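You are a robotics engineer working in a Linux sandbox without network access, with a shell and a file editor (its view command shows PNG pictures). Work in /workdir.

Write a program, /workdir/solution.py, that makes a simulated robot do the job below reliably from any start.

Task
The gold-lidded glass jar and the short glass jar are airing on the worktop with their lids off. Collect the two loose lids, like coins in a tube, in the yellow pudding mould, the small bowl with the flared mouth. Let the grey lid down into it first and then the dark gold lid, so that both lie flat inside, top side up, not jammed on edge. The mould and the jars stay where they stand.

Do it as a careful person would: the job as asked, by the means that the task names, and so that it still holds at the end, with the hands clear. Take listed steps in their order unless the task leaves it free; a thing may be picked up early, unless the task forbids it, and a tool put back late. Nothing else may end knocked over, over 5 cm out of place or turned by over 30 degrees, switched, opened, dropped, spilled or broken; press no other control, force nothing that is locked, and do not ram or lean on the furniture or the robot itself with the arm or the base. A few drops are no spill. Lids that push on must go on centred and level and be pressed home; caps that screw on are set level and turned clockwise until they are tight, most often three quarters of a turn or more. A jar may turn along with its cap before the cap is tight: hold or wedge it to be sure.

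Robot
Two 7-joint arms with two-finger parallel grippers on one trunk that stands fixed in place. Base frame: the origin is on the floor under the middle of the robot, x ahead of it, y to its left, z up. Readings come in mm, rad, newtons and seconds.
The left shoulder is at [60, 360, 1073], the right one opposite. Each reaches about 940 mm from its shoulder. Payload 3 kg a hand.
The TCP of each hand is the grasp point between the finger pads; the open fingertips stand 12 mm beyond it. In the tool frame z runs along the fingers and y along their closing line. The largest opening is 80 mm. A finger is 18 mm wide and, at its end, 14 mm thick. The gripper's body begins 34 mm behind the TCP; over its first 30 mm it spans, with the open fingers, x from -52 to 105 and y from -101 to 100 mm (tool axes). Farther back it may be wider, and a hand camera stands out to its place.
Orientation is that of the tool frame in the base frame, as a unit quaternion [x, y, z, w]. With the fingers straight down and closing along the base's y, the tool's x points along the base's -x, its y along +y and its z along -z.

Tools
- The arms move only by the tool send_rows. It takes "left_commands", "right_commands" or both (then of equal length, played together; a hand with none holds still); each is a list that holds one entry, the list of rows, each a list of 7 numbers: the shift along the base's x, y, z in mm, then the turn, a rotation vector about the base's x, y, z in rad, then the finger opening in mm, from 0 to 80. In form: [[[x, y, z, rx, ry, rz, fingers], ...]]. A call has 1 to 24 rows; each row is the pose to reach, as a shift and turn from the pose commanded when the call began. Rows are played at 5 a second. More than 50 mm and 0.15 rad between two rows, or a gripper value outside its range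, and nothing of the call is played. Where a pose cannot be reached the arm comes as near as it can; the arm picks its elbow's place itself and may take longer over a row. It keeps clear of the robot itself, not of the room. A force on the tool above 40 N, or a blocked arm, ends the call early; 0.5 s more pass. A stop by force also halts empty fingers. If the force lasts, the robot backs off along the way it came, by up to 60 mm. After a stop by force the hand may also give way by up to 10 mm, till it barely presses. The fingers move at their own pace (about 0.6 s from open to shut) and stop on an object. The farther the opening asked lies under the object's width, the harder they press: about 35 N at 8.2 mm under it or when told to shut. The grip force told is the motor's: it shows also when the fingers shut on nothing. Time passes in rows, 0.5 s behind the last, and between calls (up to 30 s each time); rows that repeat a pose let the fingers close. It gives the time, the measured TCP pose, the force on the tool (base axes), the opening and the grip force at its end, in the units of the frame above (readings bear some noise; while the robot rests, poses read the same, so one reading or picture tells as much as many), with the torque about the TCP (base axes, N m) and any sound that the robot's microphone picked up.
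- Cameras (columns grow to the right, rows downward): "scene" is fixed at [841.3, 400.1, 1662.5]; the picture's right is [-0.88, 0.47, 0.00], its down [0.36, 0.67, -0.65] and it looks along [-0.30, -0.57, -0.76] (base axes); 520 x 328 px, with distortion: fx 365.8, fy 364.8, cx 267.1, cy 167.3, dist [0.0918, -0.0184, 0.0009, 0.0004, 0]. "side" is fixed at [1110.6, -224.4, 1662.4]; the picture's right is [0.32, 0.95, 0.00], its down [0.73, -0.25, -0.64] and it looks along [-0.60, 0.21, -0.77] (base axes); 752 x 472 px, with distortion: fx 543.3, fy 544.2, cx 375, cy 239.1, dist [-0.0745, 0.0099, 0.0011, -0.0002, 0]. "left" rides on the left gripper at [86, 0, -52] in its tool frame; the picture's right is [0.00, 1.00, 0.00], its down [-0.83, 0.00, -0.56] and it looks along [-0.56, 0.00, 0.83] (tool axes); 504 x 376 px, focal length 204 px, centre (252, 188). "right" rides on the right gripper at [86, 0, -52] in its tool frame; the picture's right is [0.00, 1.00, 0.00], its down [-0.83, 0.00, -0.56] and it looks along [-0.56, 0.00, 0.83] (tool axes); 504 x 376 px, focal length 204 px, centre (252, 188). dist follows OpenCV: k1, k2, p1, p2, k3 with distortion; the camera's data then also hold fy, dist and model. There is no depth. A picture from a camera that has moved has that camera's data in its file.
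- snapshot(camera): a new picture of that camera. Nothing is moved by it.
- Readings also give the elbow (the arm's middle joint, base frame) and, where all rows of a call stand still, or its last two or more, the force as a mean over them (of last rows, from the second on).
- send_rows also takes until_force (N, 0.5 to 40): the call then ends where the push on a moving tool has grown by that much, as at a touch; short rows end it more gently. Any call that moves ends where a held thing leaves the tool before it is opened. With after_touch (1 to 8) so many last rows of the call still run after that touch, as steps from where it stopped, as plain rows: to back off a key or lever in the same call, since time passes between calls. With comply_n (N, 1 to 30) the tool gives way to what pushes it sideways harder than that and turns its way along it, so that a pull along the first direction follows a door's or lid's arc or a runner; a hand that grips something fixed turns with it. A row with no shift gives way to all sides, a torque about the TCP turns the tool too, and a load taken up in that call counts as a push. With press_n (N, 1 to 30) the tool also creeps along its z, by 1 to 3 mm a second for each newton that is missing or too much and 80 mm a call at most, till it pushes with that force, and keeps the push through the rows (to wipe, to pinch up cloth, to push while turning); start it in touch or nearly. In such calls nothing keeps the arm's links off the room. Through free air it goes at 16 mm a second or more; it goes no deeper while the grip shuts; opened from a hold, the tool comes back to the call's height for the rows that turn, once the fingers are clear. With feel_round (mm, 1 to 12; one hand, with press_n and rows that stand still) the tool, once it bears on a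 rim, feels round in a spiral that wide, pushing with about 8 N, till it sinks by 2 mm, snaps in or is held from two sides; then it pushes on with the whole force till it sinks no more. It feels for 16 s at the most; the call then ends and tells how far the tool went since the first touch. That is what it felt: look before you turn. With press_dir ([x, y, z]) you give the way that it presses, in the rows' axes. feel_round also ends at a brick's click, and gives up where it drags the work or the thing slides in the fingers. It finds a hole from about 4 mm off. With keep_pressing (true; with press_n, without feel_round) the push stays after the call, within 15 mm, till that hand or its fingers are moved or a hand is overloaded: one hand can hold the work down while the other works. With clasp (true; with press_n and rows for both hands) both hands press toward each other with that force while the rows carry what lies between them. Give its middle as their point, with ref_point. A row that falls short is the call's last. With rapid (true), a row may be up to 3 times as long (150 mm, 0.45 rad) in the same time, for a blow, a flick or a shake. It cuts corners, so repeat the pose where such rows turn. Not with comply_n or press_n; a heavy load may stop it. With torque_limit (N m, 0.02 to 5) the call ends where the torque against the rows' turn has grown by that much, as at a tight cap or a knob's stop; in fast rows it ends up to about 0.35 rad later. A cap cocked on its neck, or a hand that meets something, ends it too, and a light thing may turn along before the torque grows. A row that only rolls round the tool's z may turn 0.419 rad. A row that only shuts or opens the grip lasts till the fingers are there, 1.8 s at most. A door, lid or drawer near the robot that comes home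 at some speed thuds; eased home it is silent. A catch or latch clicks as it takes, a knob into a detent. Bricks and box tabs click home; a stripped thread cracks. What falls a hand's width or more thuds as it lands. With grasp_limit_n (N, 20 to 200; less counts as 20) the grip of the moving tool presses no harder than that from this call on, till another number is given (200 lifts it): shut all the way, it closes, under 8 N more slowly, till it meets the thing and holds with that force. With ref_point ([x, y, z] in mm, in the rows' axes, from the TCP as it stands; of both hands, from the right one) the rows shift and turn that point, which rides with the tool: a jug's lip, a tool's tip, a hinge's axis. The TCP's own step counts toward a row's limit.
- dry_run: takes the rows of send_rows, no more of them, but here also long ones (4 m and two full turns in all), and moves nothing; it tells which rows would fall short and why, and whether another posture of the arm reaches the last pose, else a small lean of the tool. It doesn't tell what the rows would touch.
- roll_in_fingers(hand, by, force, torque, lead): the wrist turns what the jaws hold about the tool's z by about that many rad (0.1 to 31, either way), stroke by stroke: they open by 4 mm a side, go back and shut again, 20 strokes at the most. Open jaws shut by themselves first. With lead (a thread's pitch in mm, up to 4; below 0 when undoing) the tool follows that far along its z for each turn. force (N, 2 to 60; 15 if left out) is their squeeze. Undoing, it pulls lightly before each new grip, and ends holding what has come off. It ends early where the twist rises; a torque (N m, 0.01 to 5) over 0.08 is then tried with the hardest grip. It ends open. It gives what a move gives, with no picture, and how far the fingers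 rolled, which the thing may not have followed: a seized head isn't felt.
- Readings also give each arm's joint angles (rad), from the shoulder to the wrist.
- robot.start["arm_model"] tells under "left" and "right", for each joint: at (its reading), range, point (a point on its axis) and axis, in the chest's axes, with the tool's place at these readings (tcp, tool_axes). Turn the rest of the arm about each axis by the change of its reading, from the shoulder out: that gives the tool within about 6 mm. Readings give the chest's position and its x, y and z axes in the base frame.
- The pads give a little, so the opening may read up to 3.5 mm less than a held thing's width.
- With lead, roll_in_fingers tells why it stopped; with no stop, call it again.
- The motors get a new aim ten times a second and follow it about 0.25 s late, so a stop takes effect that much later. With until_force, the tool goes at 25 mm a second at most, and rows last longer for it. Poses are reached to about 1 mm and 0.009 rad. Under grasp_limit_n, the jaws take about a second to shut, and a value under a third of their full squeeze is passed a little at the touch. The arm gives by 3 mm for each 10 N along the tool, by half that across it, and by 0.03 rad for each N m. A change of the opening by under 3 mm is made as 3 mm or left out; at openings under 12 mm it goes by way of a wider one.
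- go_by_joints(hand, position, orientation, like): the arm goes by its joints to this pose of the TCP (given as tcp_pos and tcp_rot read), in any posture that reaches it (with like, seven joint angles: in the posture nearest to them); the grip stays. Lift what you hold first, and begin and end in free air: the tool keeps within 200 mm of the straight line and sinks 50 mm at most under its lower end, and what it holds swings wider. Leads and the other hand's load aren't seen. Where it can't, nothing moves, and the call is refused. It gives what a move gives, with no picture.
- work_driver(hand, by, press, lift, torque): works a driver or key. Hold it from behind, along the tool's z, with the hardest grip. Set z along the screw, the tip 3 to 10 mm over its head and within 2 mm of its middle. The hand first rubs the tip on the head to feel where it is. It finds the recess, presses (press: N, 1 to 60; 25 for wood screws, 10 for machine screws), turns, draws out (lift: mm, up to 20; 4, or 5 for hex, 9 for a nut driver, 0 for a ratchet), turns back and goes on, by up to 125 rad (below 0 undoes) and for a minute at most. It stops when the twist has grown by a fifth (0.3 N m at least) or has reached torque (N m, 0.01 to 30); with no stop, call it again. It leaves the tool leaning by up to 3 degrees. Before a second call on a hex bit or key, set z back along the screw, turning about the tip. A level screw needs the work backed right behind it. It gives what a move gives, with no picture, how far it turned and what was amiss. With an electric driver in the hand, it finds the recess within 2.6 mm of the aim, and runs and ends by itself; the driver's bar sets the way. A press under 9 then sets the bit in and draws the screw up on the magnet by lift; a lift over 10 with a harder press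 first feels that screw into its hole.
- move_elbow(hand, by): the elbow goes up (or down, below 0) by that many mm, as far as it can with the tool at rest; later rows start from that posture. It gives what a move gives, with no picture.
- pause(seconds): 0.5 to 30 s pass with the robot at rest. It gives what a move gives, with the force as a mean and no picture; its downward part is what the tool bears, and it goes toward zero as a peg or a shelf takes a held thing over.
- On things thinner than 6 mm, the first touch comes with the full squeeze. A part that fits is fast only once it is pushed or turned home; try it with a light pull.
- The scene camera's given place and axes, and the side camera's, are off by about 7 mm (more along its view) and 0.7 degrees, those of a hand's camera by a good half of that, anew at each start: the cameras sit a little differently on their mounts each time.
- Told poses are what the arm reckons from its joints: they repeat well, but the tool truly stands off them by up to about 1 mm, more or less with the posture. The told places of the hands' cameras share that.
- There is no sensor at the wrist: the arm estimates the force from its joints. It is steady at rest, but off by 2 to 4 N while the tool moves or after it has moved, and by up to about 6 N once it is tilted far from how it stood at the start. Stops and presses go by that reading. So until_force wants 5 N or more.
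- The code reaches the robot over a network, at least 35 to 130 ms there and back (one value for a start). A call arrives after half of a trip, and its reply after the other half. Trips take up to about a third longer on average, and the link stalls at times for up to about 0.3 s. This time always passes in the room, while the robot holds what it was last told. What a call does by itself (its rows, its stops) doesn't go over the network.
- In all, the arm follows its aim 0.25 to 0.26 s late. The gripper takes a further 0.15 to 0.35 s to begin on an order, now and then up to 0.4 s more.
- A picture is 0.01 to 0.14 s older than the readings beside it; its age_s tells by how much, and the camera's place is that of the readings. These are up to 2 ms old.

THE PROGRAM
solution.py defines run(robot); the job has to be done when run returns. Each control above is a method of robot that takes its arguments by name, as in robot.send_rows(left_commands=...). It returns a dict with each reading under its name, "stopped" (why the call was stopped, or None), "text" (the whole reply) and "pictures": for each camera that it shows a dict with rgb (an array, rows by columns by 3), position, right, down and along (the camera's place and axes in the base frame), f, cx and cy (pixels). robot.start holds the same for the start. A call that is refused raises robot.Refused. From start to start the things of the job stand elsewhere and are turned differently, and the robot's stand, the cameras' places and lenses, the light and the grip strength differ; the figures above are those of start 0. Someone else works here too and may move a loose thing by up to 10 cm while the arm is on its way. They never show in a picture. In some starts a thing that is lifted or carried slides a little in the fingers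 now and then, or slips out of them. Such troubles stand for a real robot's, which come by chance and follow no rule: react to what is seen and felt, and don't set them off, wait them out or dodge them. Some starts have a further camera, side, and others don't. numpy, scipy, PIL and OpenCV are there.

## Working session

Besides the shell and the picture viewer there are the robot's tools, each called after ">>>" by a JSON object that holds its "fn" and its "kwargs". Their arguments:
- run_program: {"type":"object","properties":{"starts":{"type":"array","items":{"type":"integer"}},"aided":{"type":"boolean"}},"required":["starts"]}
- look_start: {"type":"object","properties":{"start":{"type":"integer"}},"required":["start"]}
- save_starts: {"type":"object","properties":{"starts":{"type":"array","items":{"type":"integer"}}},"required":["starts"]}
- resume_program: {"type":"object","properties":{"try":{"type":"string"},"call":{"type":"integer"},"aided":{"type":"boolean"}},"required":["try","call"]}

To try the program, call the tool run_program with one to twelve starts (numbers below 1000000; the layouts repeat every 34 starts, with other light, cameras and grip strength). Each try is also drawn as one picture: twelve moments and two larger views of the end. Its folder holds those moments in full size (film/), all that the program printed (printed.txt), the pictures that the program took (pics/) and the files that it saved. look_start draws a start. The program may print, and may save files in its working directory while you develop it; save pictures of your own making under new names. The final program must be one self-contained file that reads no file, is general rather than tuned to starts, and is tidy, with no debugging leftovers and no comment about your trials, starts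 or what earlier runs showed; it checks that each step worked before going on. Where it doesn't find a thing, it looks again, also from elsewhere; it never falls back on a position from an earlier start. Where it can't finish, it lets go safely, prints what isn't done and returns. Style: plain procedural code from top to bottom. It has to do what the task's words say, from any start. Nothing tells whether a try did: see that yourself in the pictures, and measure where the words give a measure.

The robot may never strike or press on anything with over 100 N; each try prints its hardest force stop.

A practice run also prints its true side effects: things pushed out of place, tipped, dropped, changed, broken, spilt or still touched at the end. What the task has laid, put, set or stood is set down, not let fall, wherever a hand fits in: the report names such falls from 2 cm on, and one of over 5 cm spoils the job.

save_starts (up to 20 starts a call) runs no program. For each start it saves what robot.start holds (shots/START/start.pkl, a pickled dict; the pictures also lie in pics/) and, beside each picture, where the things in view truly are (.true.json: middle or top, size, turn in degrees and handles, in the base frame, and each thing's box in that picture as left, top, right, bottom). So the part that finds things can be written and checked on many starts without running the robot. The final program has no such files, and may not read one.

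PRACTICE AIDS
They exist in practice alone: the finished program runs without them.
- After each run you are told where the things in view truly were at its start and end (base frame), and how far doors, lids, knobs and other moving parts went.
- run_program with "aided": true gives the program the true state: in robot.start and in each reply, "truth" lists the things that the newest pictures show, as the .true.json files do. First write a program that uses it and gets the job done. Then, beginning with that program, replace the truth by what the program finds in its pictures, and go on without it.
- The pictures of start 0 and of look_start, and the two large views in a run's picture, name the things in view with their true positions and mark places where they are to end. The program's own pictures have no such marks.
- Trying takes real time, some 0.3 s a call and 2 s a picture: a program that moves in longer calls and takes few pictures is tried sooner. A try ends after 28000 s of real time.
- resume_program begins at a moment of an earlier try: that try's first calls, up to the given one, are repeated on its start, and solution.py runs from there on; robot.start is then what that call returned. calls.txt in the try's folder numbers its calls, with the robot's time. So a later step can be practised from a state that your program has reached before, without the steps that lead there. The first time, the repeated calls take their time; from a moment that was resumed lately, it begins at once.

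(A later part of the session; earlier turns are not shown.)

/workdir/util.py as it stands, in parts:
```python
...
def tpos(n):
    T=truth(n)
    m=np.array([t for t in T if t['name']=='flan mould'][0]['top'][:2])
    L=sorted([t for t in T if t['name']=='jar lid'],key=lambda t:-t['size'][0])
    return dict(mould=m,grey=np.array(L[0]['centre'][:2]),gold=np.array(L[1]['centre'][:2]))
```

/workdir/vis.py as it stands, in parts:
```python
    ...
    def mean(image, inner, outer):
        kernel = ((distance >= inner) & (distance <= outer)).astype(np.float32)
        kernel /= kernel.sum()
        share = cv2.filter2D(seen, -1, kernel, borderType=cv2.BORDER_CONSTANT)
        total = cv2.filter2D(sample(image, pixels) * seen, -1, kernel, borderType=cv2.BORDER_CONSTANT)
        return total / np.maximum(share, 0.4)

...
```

```bash
cd /workdir; cat > core.py <<'E'
"""Let the grey lid and then the dark gold lid down flat into the yellow pudding mould.

Lengths are in mm and angles in degrees. A hand's pose is its TCP position, a yaw (where the
fingers head, about the base's z) and a tilt about the closing line (fingers leaning that way).
"""
import cv2
import numpy as np
from scipy.ndimage import map_coordinates
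from scipy.spatial.transform import Rotation
from scipy.special import expit

UP = np.array([0.0, 0.0, 1.0])
FINGERS_DOWN = Rotation.from_quat([0, 1, 0, 0])
WORKTOP = 900.0
TRAVEL = WORKTOP + 95
SHAPES = {"mould": (45.0, 58.5, 60.5), "grey": (34.3, 34.3, 12.0), "gold": (32.5, 32.5, 12.0)}
SHOULDERS = {"left": np.array([60.0, 360.0, 1073.0]), "right": np.array([60.0, -360.0, 1073.0])}
LONGEST_STRETCH = 713.0


# ---------------------------------------------------------------- shapes

def circle(centre, radius, axis=UP, count=72):
    first = np.cross([0.0, 1.0, 0.0], axis)
    first /= np.linalg.norm(first)
    angles = np.linspace(0, 2 * np.pi, count, endpoint=False)[:, None]
    return centre + radius * (np.cos(angles) * first + np.sin(angles) * np.cross(axis, first))


def solid(name, centre, axis=UP):
    """The foot and top circles of a thing."""
    foot, top, height = SHAPES[name]
    return np.vstack([circle(centre - axis * height / 2, foot, axis), circle(centre + axis * height / 2, top, axis)])


def grid(xs, ys, zs):
    return np.stack(np.meshgrid(xs, ys, zs), -1).reshape(-1, 3).astype(float)


def facing(yaw, tilt):
    return Rotation.from_euler("ZY", [yaw, -tilt], degrees=True) * FINGERS_DOWN


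def finger_points(gap):
    """The outer faces of the cranked fingers, in the tool frame."""
    behind = np.arange(-12, 35, 1.5)
    thickness = np.interp(behind, [-12, 6, 24], [14, 15, 26.5])
    width = np.interp(behind, [-12, -9, 34], [7, 9, 11])
    return np.vstack([np.c_[across * width, side * (gap / 2 + thickness), -behind]
                      for side in (-1, 1) for across in (-1, 0, 1)])


def body_points():
    """The undersides of the gripper's body, the block on its back and the camera, in the tool frame."""
    along = np.linspace(-101, 101, 41)
    narrow = np.linspace(-20, 20, 5)
    return np.vstack([grid(np.linspace(-22, 22, 9), along, [-34]), grid([-26, 26], along, [-46]),
                      grid([-32, 32], along, [-70]), grid(np.linspace(-53, -28, 7), narrow, [-45]),
                      grid([-53], narrow, [-55, -65]), grid([72], narrow, [-60]),
                      grid([80], narrow, [-54]), grid([90], narrow, [-48]), grid([106], narrow, [-68])])


# ---------------------------------------------------------------- pictures

def project(picture, points):
    offset = np.asarray(points, float) - picture["position"]
    depth = np.maximum(offset @ picture["along"], 1.0)
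    x, y = offset @ picture["right"] / depth, offset @ picture["down"] / depth
    if picture.get("dist") is not None:
        k1, k2, p1, p2, k3 = picture["dist"]
        r = np.minimum(x * x + y * y, 1.5)
        radial = 1 + k1 * r + k2 * r ** 2 + k3 * r ** 3
        x, y = (x * radial + 2 * p1 * x * y + p2 * (r + 2 * x * x),
                y * radial + 2 * p2 * x * y + p1 * (r + 2 * y * y))
    return np.stack([picture["cx"] - 0.5 + picture["f"] * x,
                     picture["cy"] - 0.5 + picture.get("fy", picture["f"]) * y], -1)


def sample(image, pixels):
    return map_coordinates(image, [pixels[..., 1], pixels[..., 0]], order=1, cval=0.0)


def with_colours(picture):
    """Add how much each pixel looks like each thing, judged against the worktop's wood."""
    logs = np.log(cv2.GaussianBlur(picture["rgb"].astype(np.float32), (0, 0), 0.8) + 6)
    tones = np.dstack([logs[..., 1] - logs[..., 0], logs[..., 2] - logs[..., 1], logs[..., 1]])
    pixels = project(picture, grid(np.arange(620, 1000, 5), np.arange(-450, 400, 5), [WORKTOP]))
    spots = np.stack([sample(tones[..., k], pixels) for k in range(3)], 1)
    wood = np.array([-0.21, -0.32, 4.8])
    for width in (0.13, 0.06):
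        green, blue, light = (spots - wood).T
        plain = (abs(green - 0.55 * blue) < width) & (abs(blue) < 0.14) & (abs(light) < 0.7)
        if plain.sum() > 50:
            wood = np.median(spots[plain], 0)
    green, blue, light = np.moveaxis(tones - wood, -1, 0)
    yellow = expit((green - 0.55 * blue - 0.10) / 0.015) * expit(-blue / 0.02)
    return dict(picture, tones=(green, blue, light), mould=yellow,
                gold=yellow * expit((green - 0.04) / 0.012) * expit((0.25 - light) / 0.05),
                grey=(expit((green - 0.075) / 0.015) * expit((blue - 0.04) / 0.02)
                      * expit((0.33 - blue) / 0.03) * expit((0.3 - light) / 0.05)),
                wood=expit((0.07 - green) / 0.015) * (1 - yellow),
                seen=np.ones(green.shape, np.float32))


def hide(picture, points):
    """The picture without the part that the hull of these points covers."""
    seen = picture["seen"].copy()
    hull = cv2.convexHull(np.clip(project(picture, points), -3000, 3000).round().astype(np.int32))
    cv2.fillConvexPoly(seen, hull, 0.0)
    cv2.polylines(seen, [hull], True, 0.0, 5)
    return dict(picture, seen=seen)


def camera_shift(picture, position, turn, gap):
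    """How far a hand's camera sits off its told place (tool axes), from the edges of the black pads."""
    light = np.log(cv2.GaussianBlur(picture["rgb"].mean(2).astype(np.float32), (0, 0), 0.8) + 20)
    sides, face = np.array([-1, 1]), gap / 2 + 8.6
    edges = np.vstack([grid([10.1], sides * face, np.linspace(-3.3, 7.7, 12)),
                       grid(np.linspace(-4.9, 8.1, 12), sides * face, [-5.3])])
    outward = np.sign(edges[:, 1:2]) * [0, 0.8, 0]
    shift = np.zeros(3)
    for step, count in ((1.0, 11), (0.25, 5), (0.1, 3)):
        steps = np.arange(-count, count + 1) * step
        shifts = shift + grid(steps, steps, steps)
        white, black = (sample(light, project(picture, position + (edges + sign * outward - shifts[:, None])
                                              @ turn.as_matrix().T)) for sign in (1, -1))
        shift = shifts[(white - black).mean(1).argmax()]
    return shift


def candidates(picture, name):
    """The places on the worktop that look most like the thing, each with a score from 0 to 1."""
    step, (_, radius, height) = 4.0, SHAPES[name]
    x, y = np.meshgrid(np.arange(400, 1120, step), np.arange(-600, 600, step), indexing="ij")
    pixels = project(picture, np.dstack([x, y, np.full(x.shape, WORKTOP + height)]))
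    seen = sample(picture["seen"], pixels)
    distance = np.hypot(*np.meshgrid(*[np.arange(-20, 21) * step] * 2))

    def ring_mean(image, inner, outer):
        kernel = ((distance >= inner) & (distance <= outer)).astype(np.float32)
        share, total = (cv2.filter2D(layer, -1, kernel / kernel.sum(), borderType=cv2.BORDER_CONSTANT)
                        for layer in (seen, seen * sample(image, pixels)))
        return total / np.maximum(share, 0.35)

    if name == "mould":
        score = ring_mean(picture[name], 44, radius - 2) * (1 - ring_mean(picture[name], radius + 2, radius + 14))
    else:
        score = ring_mean(picture[name], 0, radius - 2) * ring_mean(picture["wood"], radius + 4, radius + 20) ** 2
    score[x > 1020] = 0
    found = []
    for _ in range(2):
        best = np.unravel_index(score.argmax(), score.shape)
        found.append((np.array([x[best], y[best], WORKTOP + height / 2]), score[best]))
        score[np.hypot(x - x[best], y - y[best]) < radius] = 0
    return found


def fit_outline(picture, name, centre, axis=UP, yaw=0.0, slack=(30, 30, 0.01, 0.01, 0.01)):
    """Move a thing's outline onto the edges in a picture.

    slack is how far it may be off: along x, y, z and about x, y of a frame turned by yaw.
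    """
    frame = Rotation.from_euler("z", yaw, degrees=True)

    def placed(change):
        lean = Rotation.from_rotvec(frame.apply([*change[3:], 0]), degrees=True)
        return centre + frame.apply(change[:3]), lean.apply(axis)

    change, slack = np.zeros(5), np.array(slack, float)
    scale = picture["f"] / np.linalg.norm(centre - picture["position"])
    for reach in (12, 7, 4, 2.5, 2.5):
        corners = project(picture, solid(name, *placed(change)))
        starts = cv2.convexHull(corners.astype(np.float32), returnPoints=False)[:, 0]
        ends = np.roll(starts, -1)
        middles = (corners[starts] + corners[ends]) / 2
        normals = (corners[ends] - corners[starts]) @ [[0, -1], [1, 0]]
        normals /= np.linalg.norm(normals, axis=1, keepdims=True) + 1e-9
        normals *= np.sign(np.sum(normals * (middles - middles.mean(0)), 1))[:, None]
        span = max(reach * scale, 2.0)
        steps = np.arange(-span, span + 0.01, 0.25)

        def profile(image, shift):
            return sample(image, middles[:, None] + normals[:, None] * (steps + shift)[:, None])

        in_view = profile(picture["seen"], -2) * profile(picture["seen"], 2) > 0.99
        contrast = np.sqrt(sum((weight * (profile(tone, 1) - profile(tone, -1))) ** 2
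                               for weight, tone in zip((4.0, 2.0, 0.5), picture["tones"])))
        contrast *= in_view * (0.1 + np.clip(profile(picture[name], -2.5) - profile(picture[name], 2.5), 0, 1))
        best = (contrast * np.exp(-0.5 * (steps / span) ** 2)).argmax(1)
        peak = contrast[np.arange(len(best)), best]
        crest = np.clip(contrast - 0.6 * peak[:, None], 0, None) * (abs(steps - steps[best][:, None]) <= 1.5)
        misses = crest @ steps / (crest.sum(1) + 1e-9)
        visible = in_view[:, len(steps) // 2]
        weights = visible * np.clip((peak - 0.04) / 0.08, 0, 1)

        nudged = [project(picture, solid(name, *placed(change + 0.1 * unit))) for unit in np.eye(5)]
        slopes = np.stack([np.sum(((moved[starts] + moved[ends]) / 2 - middles) * normals, 1) / 0.1
                           for moved in nudged], 1)
        update = np.zeros(5)
        for tolerance in np.geomspace(span, max(span / 5, 0.7), 6):
            trust = weights / (1 + ((misses - slopes @ update) / tolerance) ** 2) ** 2 / 8
            update = np.linalg.solve((slopes.T * trust) @ slopes + np.diag(slack ** -2),
                                     (slopes.T * trust) @ misses - change / slack ** 2)
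        change = change + update
    agrees = (weights > 0.3) & (abs(misses - slopes @ update) < max(1.5 * scale, 1.2))
    centre, axis = placed(change)
    return {"centre": centre, "axis": axis, "visible": visible.mean(), "agreeing": agrees.sum() / max(visible.sum(), 1),
            "dbg": (middles, normals, misses, weights, agrees, scale)}


def locate(picture, name):
    """The middle of a thing that stands on the worktop, or None if this picture doesn't show it well."""
    for centre, score in candidates(picture, name):
        if score > 0.5:
            fit = fit_outline(picture, name, centre)
            if fit["agreeing"] > 0.45 and fit["visible"] > 0.35:
                return fit["centre"]
    return None


# ---------------------------------------------------------------- the robot

def tool_pose(job, hand):
    return np.array(job["read"][hand + "_tcp_pos"]), Rotation.from_quat(job["read"][hand + "_tcp_rot"])


def tool_angles(job, hand):
    yaw, pitch, _ = (tool_pose(job, hand)[1] * FINGERS_DOWN.inv()).as_euler("ZYX", degrees=True)
    return yaw, -pitch


def opening(job, hand):
    return job["read"][hand + "_finger_gap"]


def send(job, hand, rows, **options):
    job["read"] = job["robot"].send_rows(**{hand + "_commands": [np.array(rows).tolist()]}, **options)
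    return not job["read"]["stopped"]


def move(job, hand, position, angles=None, pace=40.0, **options):
    """Go straight to a pose, by pace mm a row, with the fingers as they are. True if the hand got there."""
    while True:
        start, turn = tool_pose(job, hand)
        first = np.array(tool_angles(job, hand))
        swing = np.zeros(2) if angles is None else angles - first
        count = int(max(np.linalg.norm(position - start) / pace, np.linalg.norm(swing) / 7)) + 1
        rows = [[*(position - start) * share, *(facing(*first + swing * share) * turn.inv()).as_rotvec(), job["gap"][hand]]
                for share in np.arange(1, min(count, 22) + 1) / count]
        if not send(job, hand, rows + rows[-1:], **options):
            return False
        if np.linalg.norm(tool_pose(job, hand)[0] - start - rows[-1][:3]) > 4:
            return False
        if count <= 22:
            return True


def set_fingers(job, hand, gap):
    job["gap"][hand] = gap
    send(job, hand, [[0, 0, 0, 0, 0, 0, gap]] * 4)


def rise(job, hand):
    position = tool_pose(job, hand)[0]
    if position[2] < TRAVEL - 3:
        move(job, hand, np.array([*position[:2], TRAVEL]), pace=20)


def park(job, hand):
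    """Take a hand up and back beside the trunk, out of the other's way."""
    place = SHOULDERS[hand] + [400, 0, 130]
    if np.linalg.norm(tool_pose(job, hand)[0] - place) > 20:
        rise(job, hand)
        move(job, hand, place, (0, 0))


def look(job, camera):
    picture = with_colours(job["robot"].snapshot(camera=camera)["pictures"][camera])
    if camera not in SHOULDERS:
        return picture
    position, turn = tool_pose(job, camera)
    picture["position"] = picture["position"] + turn.apply(job["shift"][camera])
    half = opening(job, camera) / 2
    parts = [grid([-22, 22], [-101, 101], [-34, -50])]
    for side in (-1, 1):
        root = grid([-10, 10], side * np.array([half, half + 15]), [-6])
        parts.append(np.vstack([root, grid([-9, 9], side * np.array([half, half + 15]), [12])]))
        parts.append(np.vstack([root, grid([-11, 11], side * np.array([half + 8, half + 28]), [-24, -34])]))
    for part in parts:
        picture = hide(picture, position + turn.apply(part))
    return picture


# ---------------------------------------------------------------- planning

def bearing(hand, place):
    x, y = place[:2] - SHOULDERS[hand][:2]
    return np.degrees(np.arctan2(y, x))


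def stretch(hand, position, yaw, tilt):
    """The least distance from shoulder to wrist that this pose takes."""
    along = facing(yaw, tilt).apply(UP)
    flange = position - 207 * along - SHOULDERS[hand]
    return np.hypot(np.linalg.norm(np.cross(flange, along)) - 88, flange @ along)


def grasp_point(lid, tilt):
    """The TCP place at which the lowest corner of the fingertips stays 4 mm over the worktop."""
    lean = np.radians(abs(tilt))
    return np.array([*lid[:2], WORKTOP + 4 + 12 * np.cos(lean) + 7 * np.sin(lean)])


def room_to_grasp(position, yaw, tilt, mould):
    """How far the open hand stays from the mould and the worktop when it comes straight down."""
    body = position + facing(yaw, tilt).apply(body_points())
    hand = np.vstack([body, position + facing(yaw, tilt).apply(finger_points(80))])
    beside = np.linalg.norm(hand[:, :2] - mould[:2], axis=1) - 60
    return min(np.maximum(beside, 2 * (hand[:, 2] - WORKTOP - 61)).min(), body[:, 2].min() - WORKTOP - 4)


def release_height(place, yaw, tilt, gap, mould):
    """The lowest TCP height at which the hand, opened to gap, still clears the mould's wall and rim."""
    fingers, body = (facing(yaw, tilt).apply(points) for points in (finger_points(gap), body_points()))
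    outward = np.linalg.norm(fingers[:, :2] + place[:2] - mould[:2], axis=1) + 0.6
    over_wall = np.minimum((outward - 39.3) / 0.25, 62) - fingers[:, 2]
    over_rim = (64 - body[:, 2])[np.linalg.norm(body[:, :2] + place[:2] - mould[:2], axis=1) < 65]
    return WORKTOP + max(over_wall.max(), over_rim.max())


def plan_grasp(lid, mould, blocked):
    """The hand and the angles at the lid and at the mould that keep the hand upright, clear and within reach."""
    plans = []
    over_lid, over_mould = np.array([*lid[:2], TRAVEL]), np.array([*mould[:2], TRAVEL])
    for hand in SHOULDERS:
        heading = bearing(hand, mould)
        for tilt in np.arange(-30, 31, 2.5):
            slants = [extra for extra in (0, 2.5, 5, 7.5, 10)
                      if stretch(hand, over_mould, heading, tilt + extra) < LONGEST_STRETCH]
            if not slants:
                continue
            grasp = grasp_point(lid, tilt)
            for swing in np.arange(-90, 91, 7.5):
                yaw = bearing(hand, lid) + swing
                longest = max(stretch(hand, place, yaw, tilt) for place in (grasp, over_lid))
                room = room_to_grasp(grasp, yaw, tilt, mould) if longest < LONGEST_STRETCH else 0
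                if room >= 8:
                    cost = (abs(tilt) + 4 * slants[0] + 0.08 * abs(swing) + max(20 - room, 0) + 0.01 * longest
                            + 15 * sum(abs(yaw - other) < 25 for other in blocked))
                    plans.append((cost, hand, (yaw, tilt), (heading, tilt + slants[0])))
    return min(plans)[1:] if plans else None


# ---------------------------------------------------------------- the job

def find(job, name):
    """Look for a thing on the worktop with every camera, and then from other places."""
    for camera in job["cameras"]:
        picture = look(job, camera)
        centre = locate(picture if name == "mould" else hide(picture, solid("mould", job["mould"])), name)
        if centre is not None:
            return centre
    return None


def pick(job, name):
    lid, blocked = find(job, name), []
    for _ in range(6):
        plan = plan_grasp(lid, job["mould"], blocked)
        print(name, "at", lid.round(1), "mould", job["mould"].round(1), plan)
        hand, angles, angles_at_mould = plan
        park(job, "left" if hand == "right" else "right")
        job["gap"][hand] = 80
        move(job, hand, np.array([*lid[:2], TRAVEL]), angles)
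        picture = look(job, hand)
        mould = locate(picture, "mould")
        if mould is not None:
            job["mould"] = mould
        lid = locate(hide(picture, solid("mould", job["mould"])), name)
        if lid is None:
            lid = find(job, name)
            continue
        grasp = grasp_point(lid, angles[1])
        if np.linalg.norm(lid[:2] - tool_pose(job, hand)[0][:2]) > 25 or room_to_grasp(grasp, *angles, job["mould"]) < 6:
            continue
        move(job, hand, np.array([*lid[:2], TRAVEL - 10]), angles)
        move(job, hand, grasp + 20 * UP, angles, pace=20)
        look(job, hand)
        move(job, hand, grasp, angles, pace=4, until_force=8)
        set_fingers(job, hand, 0)
        rise(job, hand)
        return hand, angles, angles_at_mould


def lower(job, name, hand, angles, angles_at_mould):
    look(job, hand)
    yaw, tilt = angles_at_mould
    in_hand = facing(*angles).inv().apply([[0, 0, WORKTOP + 6 - grasp_point(job["mould"], angles[1])[2]], UP])
    move(job, hand, np.array([*job["mould"][:2], TRAVEL]), angles_at_mould, pace=30)
    for _ in range(4):
        picture = look(job, hand)
        position, turn = tool_pose(job, hand)
        held = fit_outline(picture, name, position + turn.apply(in_hand[0]), turn.apply(in_hand[1]), yaw, (8, 1, 5, 3, 12))
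        job["mould"] = locate(hide(picture, solid(name, held["centre"], held["axis"])), "mould")
        ahead = Rotation.from_euler("z", yaw, degrees=True).apply([1, 0, 0])
        place = job["mould"] - ahead * ((held["centre"] - position) @ ahead)
        place[2] = TRAVEL
        near = np.linalg.norm(place - position) < 4
        move(job, hand, place, angles_at_mould)
        if near:
            break
    gap = max(2 * SHAPES[name][0] + 3, opening(job, hand) + 3.2)
    place[2] = release_height(place, yaw, tilt, gap, job["mould"])
    print("release", place.round(1), gap)
    move(job, hand, place, angles_at_mould, pace=4, until_force=8)
    look(job, hand)
    set_fingers(job, hand, gap)
    set_fingers(job, hand, gap - 10)
    rise(job, hand)
    set_fingers(job, hand, 80)
    look(job, hand)
    offset = job["mould"][:2] - SHOULDERS[hand][:2]
    reach = np.linalg.norm(offset)
    move(job, hand, np.array([*SHOULDERS[hand][:2] + offset * min(reach + 30, 760) / reach, WORKTOP + 160]), (yaw, 0))
    look(job, hand)


def run(robot):
    job = {"robot": robot, "read": robot.start, "gap": {"left": 80, "right": 80}, "shift": {},
           "cameras": [camera for camera in ("scene", "side", "left", "right") if camera in robot.start["pictures"]]}
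    for hand in SHOULDERS:
        job["shift"][hand] = camera_shift(robot.start["pictures"][hand], *tool_pose(job, hand), opening(job, hand))
    job["mould"] = find(job, "mould")
    for name in ("grey", "gold"):
        lower(job, name, *pick(job, name))
    for hand in SHOULDERS:
        park(job, hand)
E
cat > shim.py <<'E'


import pickle as _pk
_log=[]
_run,_look,_send,_fit=run,look,send,fit_outline
def _tr(T):
    o={}
    for t in T or []:
        if t['name']=='jar lid': o['grey' if max(t.get('size',[0]))>68 else 'gold']=(t['centre'],t.get('tilt'))
        if t['name']=='pudding mould': o['mould']=(t['centre'],t.get('tilt'))
        if t['name']=='flan mould' and 'mould' not in o: o['mould']=(t['top'],t.get('tilt'))
    return o
class _R:
    def __init__(s,r): s.r=r; s.start=r.start; s.Refused=r.Refused; s.last=None
    def __getattr__(s,k): return getattr(s.r,k)
    def snapshot(s,camera):
        s.last=s.r.snapshot(camera=camera); return s.last
def look(job,camera):
    p=_look(job,camera); r=job['robot'].last; T=_tr(r.get('truth'))
    _log.append(dict(cam=camera,pic=r['pictures'][camera],read={k:v for k,v in job['read'].items() if k not in('pictures','arm_model','truth')},truth=T,shift=dict(job['shift']),mould=job.get('mould')))
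    _pk.dump(_log,open('log.pkl','wb'))
    print('  #look',len(_log)-1,camera,' '.join(f"{k}={v[0]}/{v[1]}" for k,v in sorted(T.items())))
    return p
def fit_outline(picture,name,*a,**k):
    f=_fit(picture,name,*a,**k)
    print('    #fit',name,f['centre'].round(1),'lean %.1f vis %.2f agr %.2f'%(np.degrees(np.arccos(min(1,f['axis'][2]))),f['visible'],f['agreeing']))
    return f
def send(job,hand,rows,**o):
    ok=_send(job,hand,rows,**o); r=job['read']
    print('  #send',r['time'],hand,r[hand+'_tcp_pos'],np.round(tool_angles(job,hand)),'gap',r[hand+'_finger_gap'],r[hand+'_gripper_force'],'F',r[hand+'_ft_force'],(r['stopped'] or '')[:90],[k+':'+str(r[k])[:90] for k in r if any(w in k for w in('sound','heard','reach','short','micro'))] or '')
    return ok
def run(robot): _run(_R(robot))
E
cat core.py shim.py > solution.py
python3 -c "
from util import *
from core import *
import time
for n in range(34):
    t=tpos(n);o=[]
    for k in ('grey','gold'):
        t0=time.time();p=plan_grasp(np.array([*t[k],906.]),np.array([*t['mould'],930.]),[])
        if p is None: o.append(None);continue
        m=np.array([*t['mould'],930.])
        o.append((p[0],np.round(p[1]).tolist(),np.round(p[2]).tolist(),round(room_to_grasp(grasp_point(t[k],p[1][1]),*p[1],m)),round(release_height(m,*p[2],71.6 if k=='grey' else 68,m))))
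    print(n,*o,round(time.time()-t0,1))
"
```

```text
0 ('left', [-20.0, 15.0], [-31.0, 15.0], 28, 958) ('right', [42.0, 0.0], [21.0, 0.0], 19, 951) 0.2
1 ('left', [-61.0, 12.0], [-24.0, 12.0], 20, 958) ('right', [15.0, 15.0], [28.0, 15.0], 33, 953) 0.1
2 ('left', [18.0, 2.0], [-31.0, 2.0], 27, 958) ('right', [19.0, 0.0], [25.0, 0.0], 21, 951) 0.2
3 ('left', [-16.0, 2.0], [-31.0, 2.0], 45, 958) ('right', [82.0, 0.0], [25.0, 0.0], 18, 951) 0.2
4 ('right', [35.0, 2.0], [21.0, 2.0], 40, 958) ('right', [-77.0, -5.0], [21.0, -5.0], 19, 951) 0.3
5 ('left', [-47.0, 0.0], [-29.0, 0.0], 21, 958) ('right', [61.0, 0.0], [27.0, 0.0], 27, 951) 0.2
6 ('left', [-17.0, 0.0], [-32.0, 0.0], 40, 958) ('right', [83.0, 0.0], [27.0, 0.0], 27, 951) 0.3
7 ('left', [-35.0, 8.0], [-32.0, 8.0], 21, 958) ('right', [57.0, 0.0], [23.0, 0.0], 27, 951) 0.3
8 ('left', [-70.0, 0.0], [-29.0, 0.0], 22, 958) ('right', [10.0, 0.0], [31.0, 0.0], 20, 951) 0.3
9 ('left', [-63.0, 0.0], [-30.0, 0.0], 24, 958) ('right', [47.0, 0.0], [31.0, 0.0], 25, 951) 0.3
10 ('left', [-16.0, 0.0], [-31.0, 0.0], 46, 958) ('right', [-8.0, 0.0], [26.0, 0.0], 16, 951) 0.2
11 ('left', [-14.0, 0.0], [-31.0, 0.0], 41, 958) ('right', [81.0, 0.0], [32.0, 0.0], 16, 951) 0.4
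12 ('left', [-65.0, 0.0], [-33.0, 0.0], 28, 958) ('right', [-18.0, 0.0], [26.0, 0.0], 24, 951) 0.3
13 ('left', [-17.0, 0.0], [-31.0, 0.0], 19, 958) ('right', [-14.0, 0.0], [29.0, 0.0], 27, 951) 0.3
14 ('left', [27.0, 0.0], [-31.0, 0.0], 26, 958) ('right', [-13.0, 0.0], [32.0, 0.0], 20, 951) 0.3
15 ('left', [-12.0, 2.0], [-25.0, 2.0], 21, 958) ('right', [63.0, 8.0], [28.0, 8.0], 22, 951) 0.2
16 ('left', [-16.0, 0.0], [-30.0, 0.0], 26, 958) ('right', [-0.0, 0.0], [28.0, 0.0], 20, 951) 0.2
17 ('left', [-65.0, 12.0], [-27.0, 12.0], 20, 958) ('right', [12.0, 5.0], [26.0, 5.0], 38, 951) 0.2
18 ('left', [-20.0, 0.0], [-35.0, 0.0], 31, 958) ('right', [-3.0, 0.0], [26.0, 0.0], 24, 951) 0.3
19 ('left', [-23.0, 22.0], [-22.0, 22.0], 24, 958) ('right', [15.0, 30.0], [26.0, 32.0], 10, 957) 0.1
20 ('left', [-33.0, 0.0], [-30.0, 0.0], 22, 958) ('right', [55.0, 0.0], [27.0, 0.0], 23, 951) 0.3
21 ('left', [-53.0, 2.0], [-28.0, 2.0], 21, 958) ('right', [-23.0, 0.0], [27.0, 0.0], 22, 951) 0.2
22 ('left', [3.0, 2.0], [-31.0, 2.0], 21, 958) ('right', [11.0, 0.0], [26.0, 0.0], 28, 951) 0.2
23 ('left', [-31.0, 20.0], [-24.0, 20.0], 28, 958) ('right', [15.0, 25.0], [26.0, 25.0], 19, 955) 0.1
24 ('left', [-57.0, 15.0], [-27.0, 15.0], 23, 958) ('right', [11.0, 12.0], [24.0, 12.0], 30, 952) 0.2
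25 ('left', [-17.0, 8.0], [-29.0, 8.0], 26, 958) ('right', [46.0, 0.0], [24.0, 0.0], 14, 951) 0.2
26 ('left', [16.0, 0.0], [-29.0, 0.0], 25, 958) ('right', [-24.0, 0.0], [33.0, 0.0], 20, 951) 0.4
27 ('left', [13.0, 0.0], [-29.0, 0.0], 29, 958) ('right', [16.0, 0.0], [31.0, 0.0], 31, 951) 0.3
28 ('left', [-44.0, 0.0], [-35.0, 0.0], 27, 958) ('right', [65.0, 0.0], [25.0, 0.0], 24, 951) 0.3
29 ('left', [-47.0, 0.0], [-29.0, 0.0], 24, 958) ('right', [53.0, 0.0], [27.0, 0.0], 23, 951) 0.3
30 ('left', [-20.0, 0.0], [-36.0, 0.0], 41, 958) ('right', [-10.0, 0.0], [24.0, 0.0], 22, 951) 0.3
31 ('left', [-5.0, 0.0], [-26.0, 0.0], 20, 958) ('right', [57.0, 2.0], [29.0, 2.0], 17, 951) 0.3
32 ('left', [-16.0, 25.0], [-23.0, 25.0], 19, 958) ('right', [15.0, 30.0], [26.0, 32.0], 10, 957) 0.1
33 ('left', [-14.0, 0.0], [-30.0, 0.0], 21, 958) ('right', [-24.0, 0.0], [34.0, 0.0], 25, 951) 0.4
```

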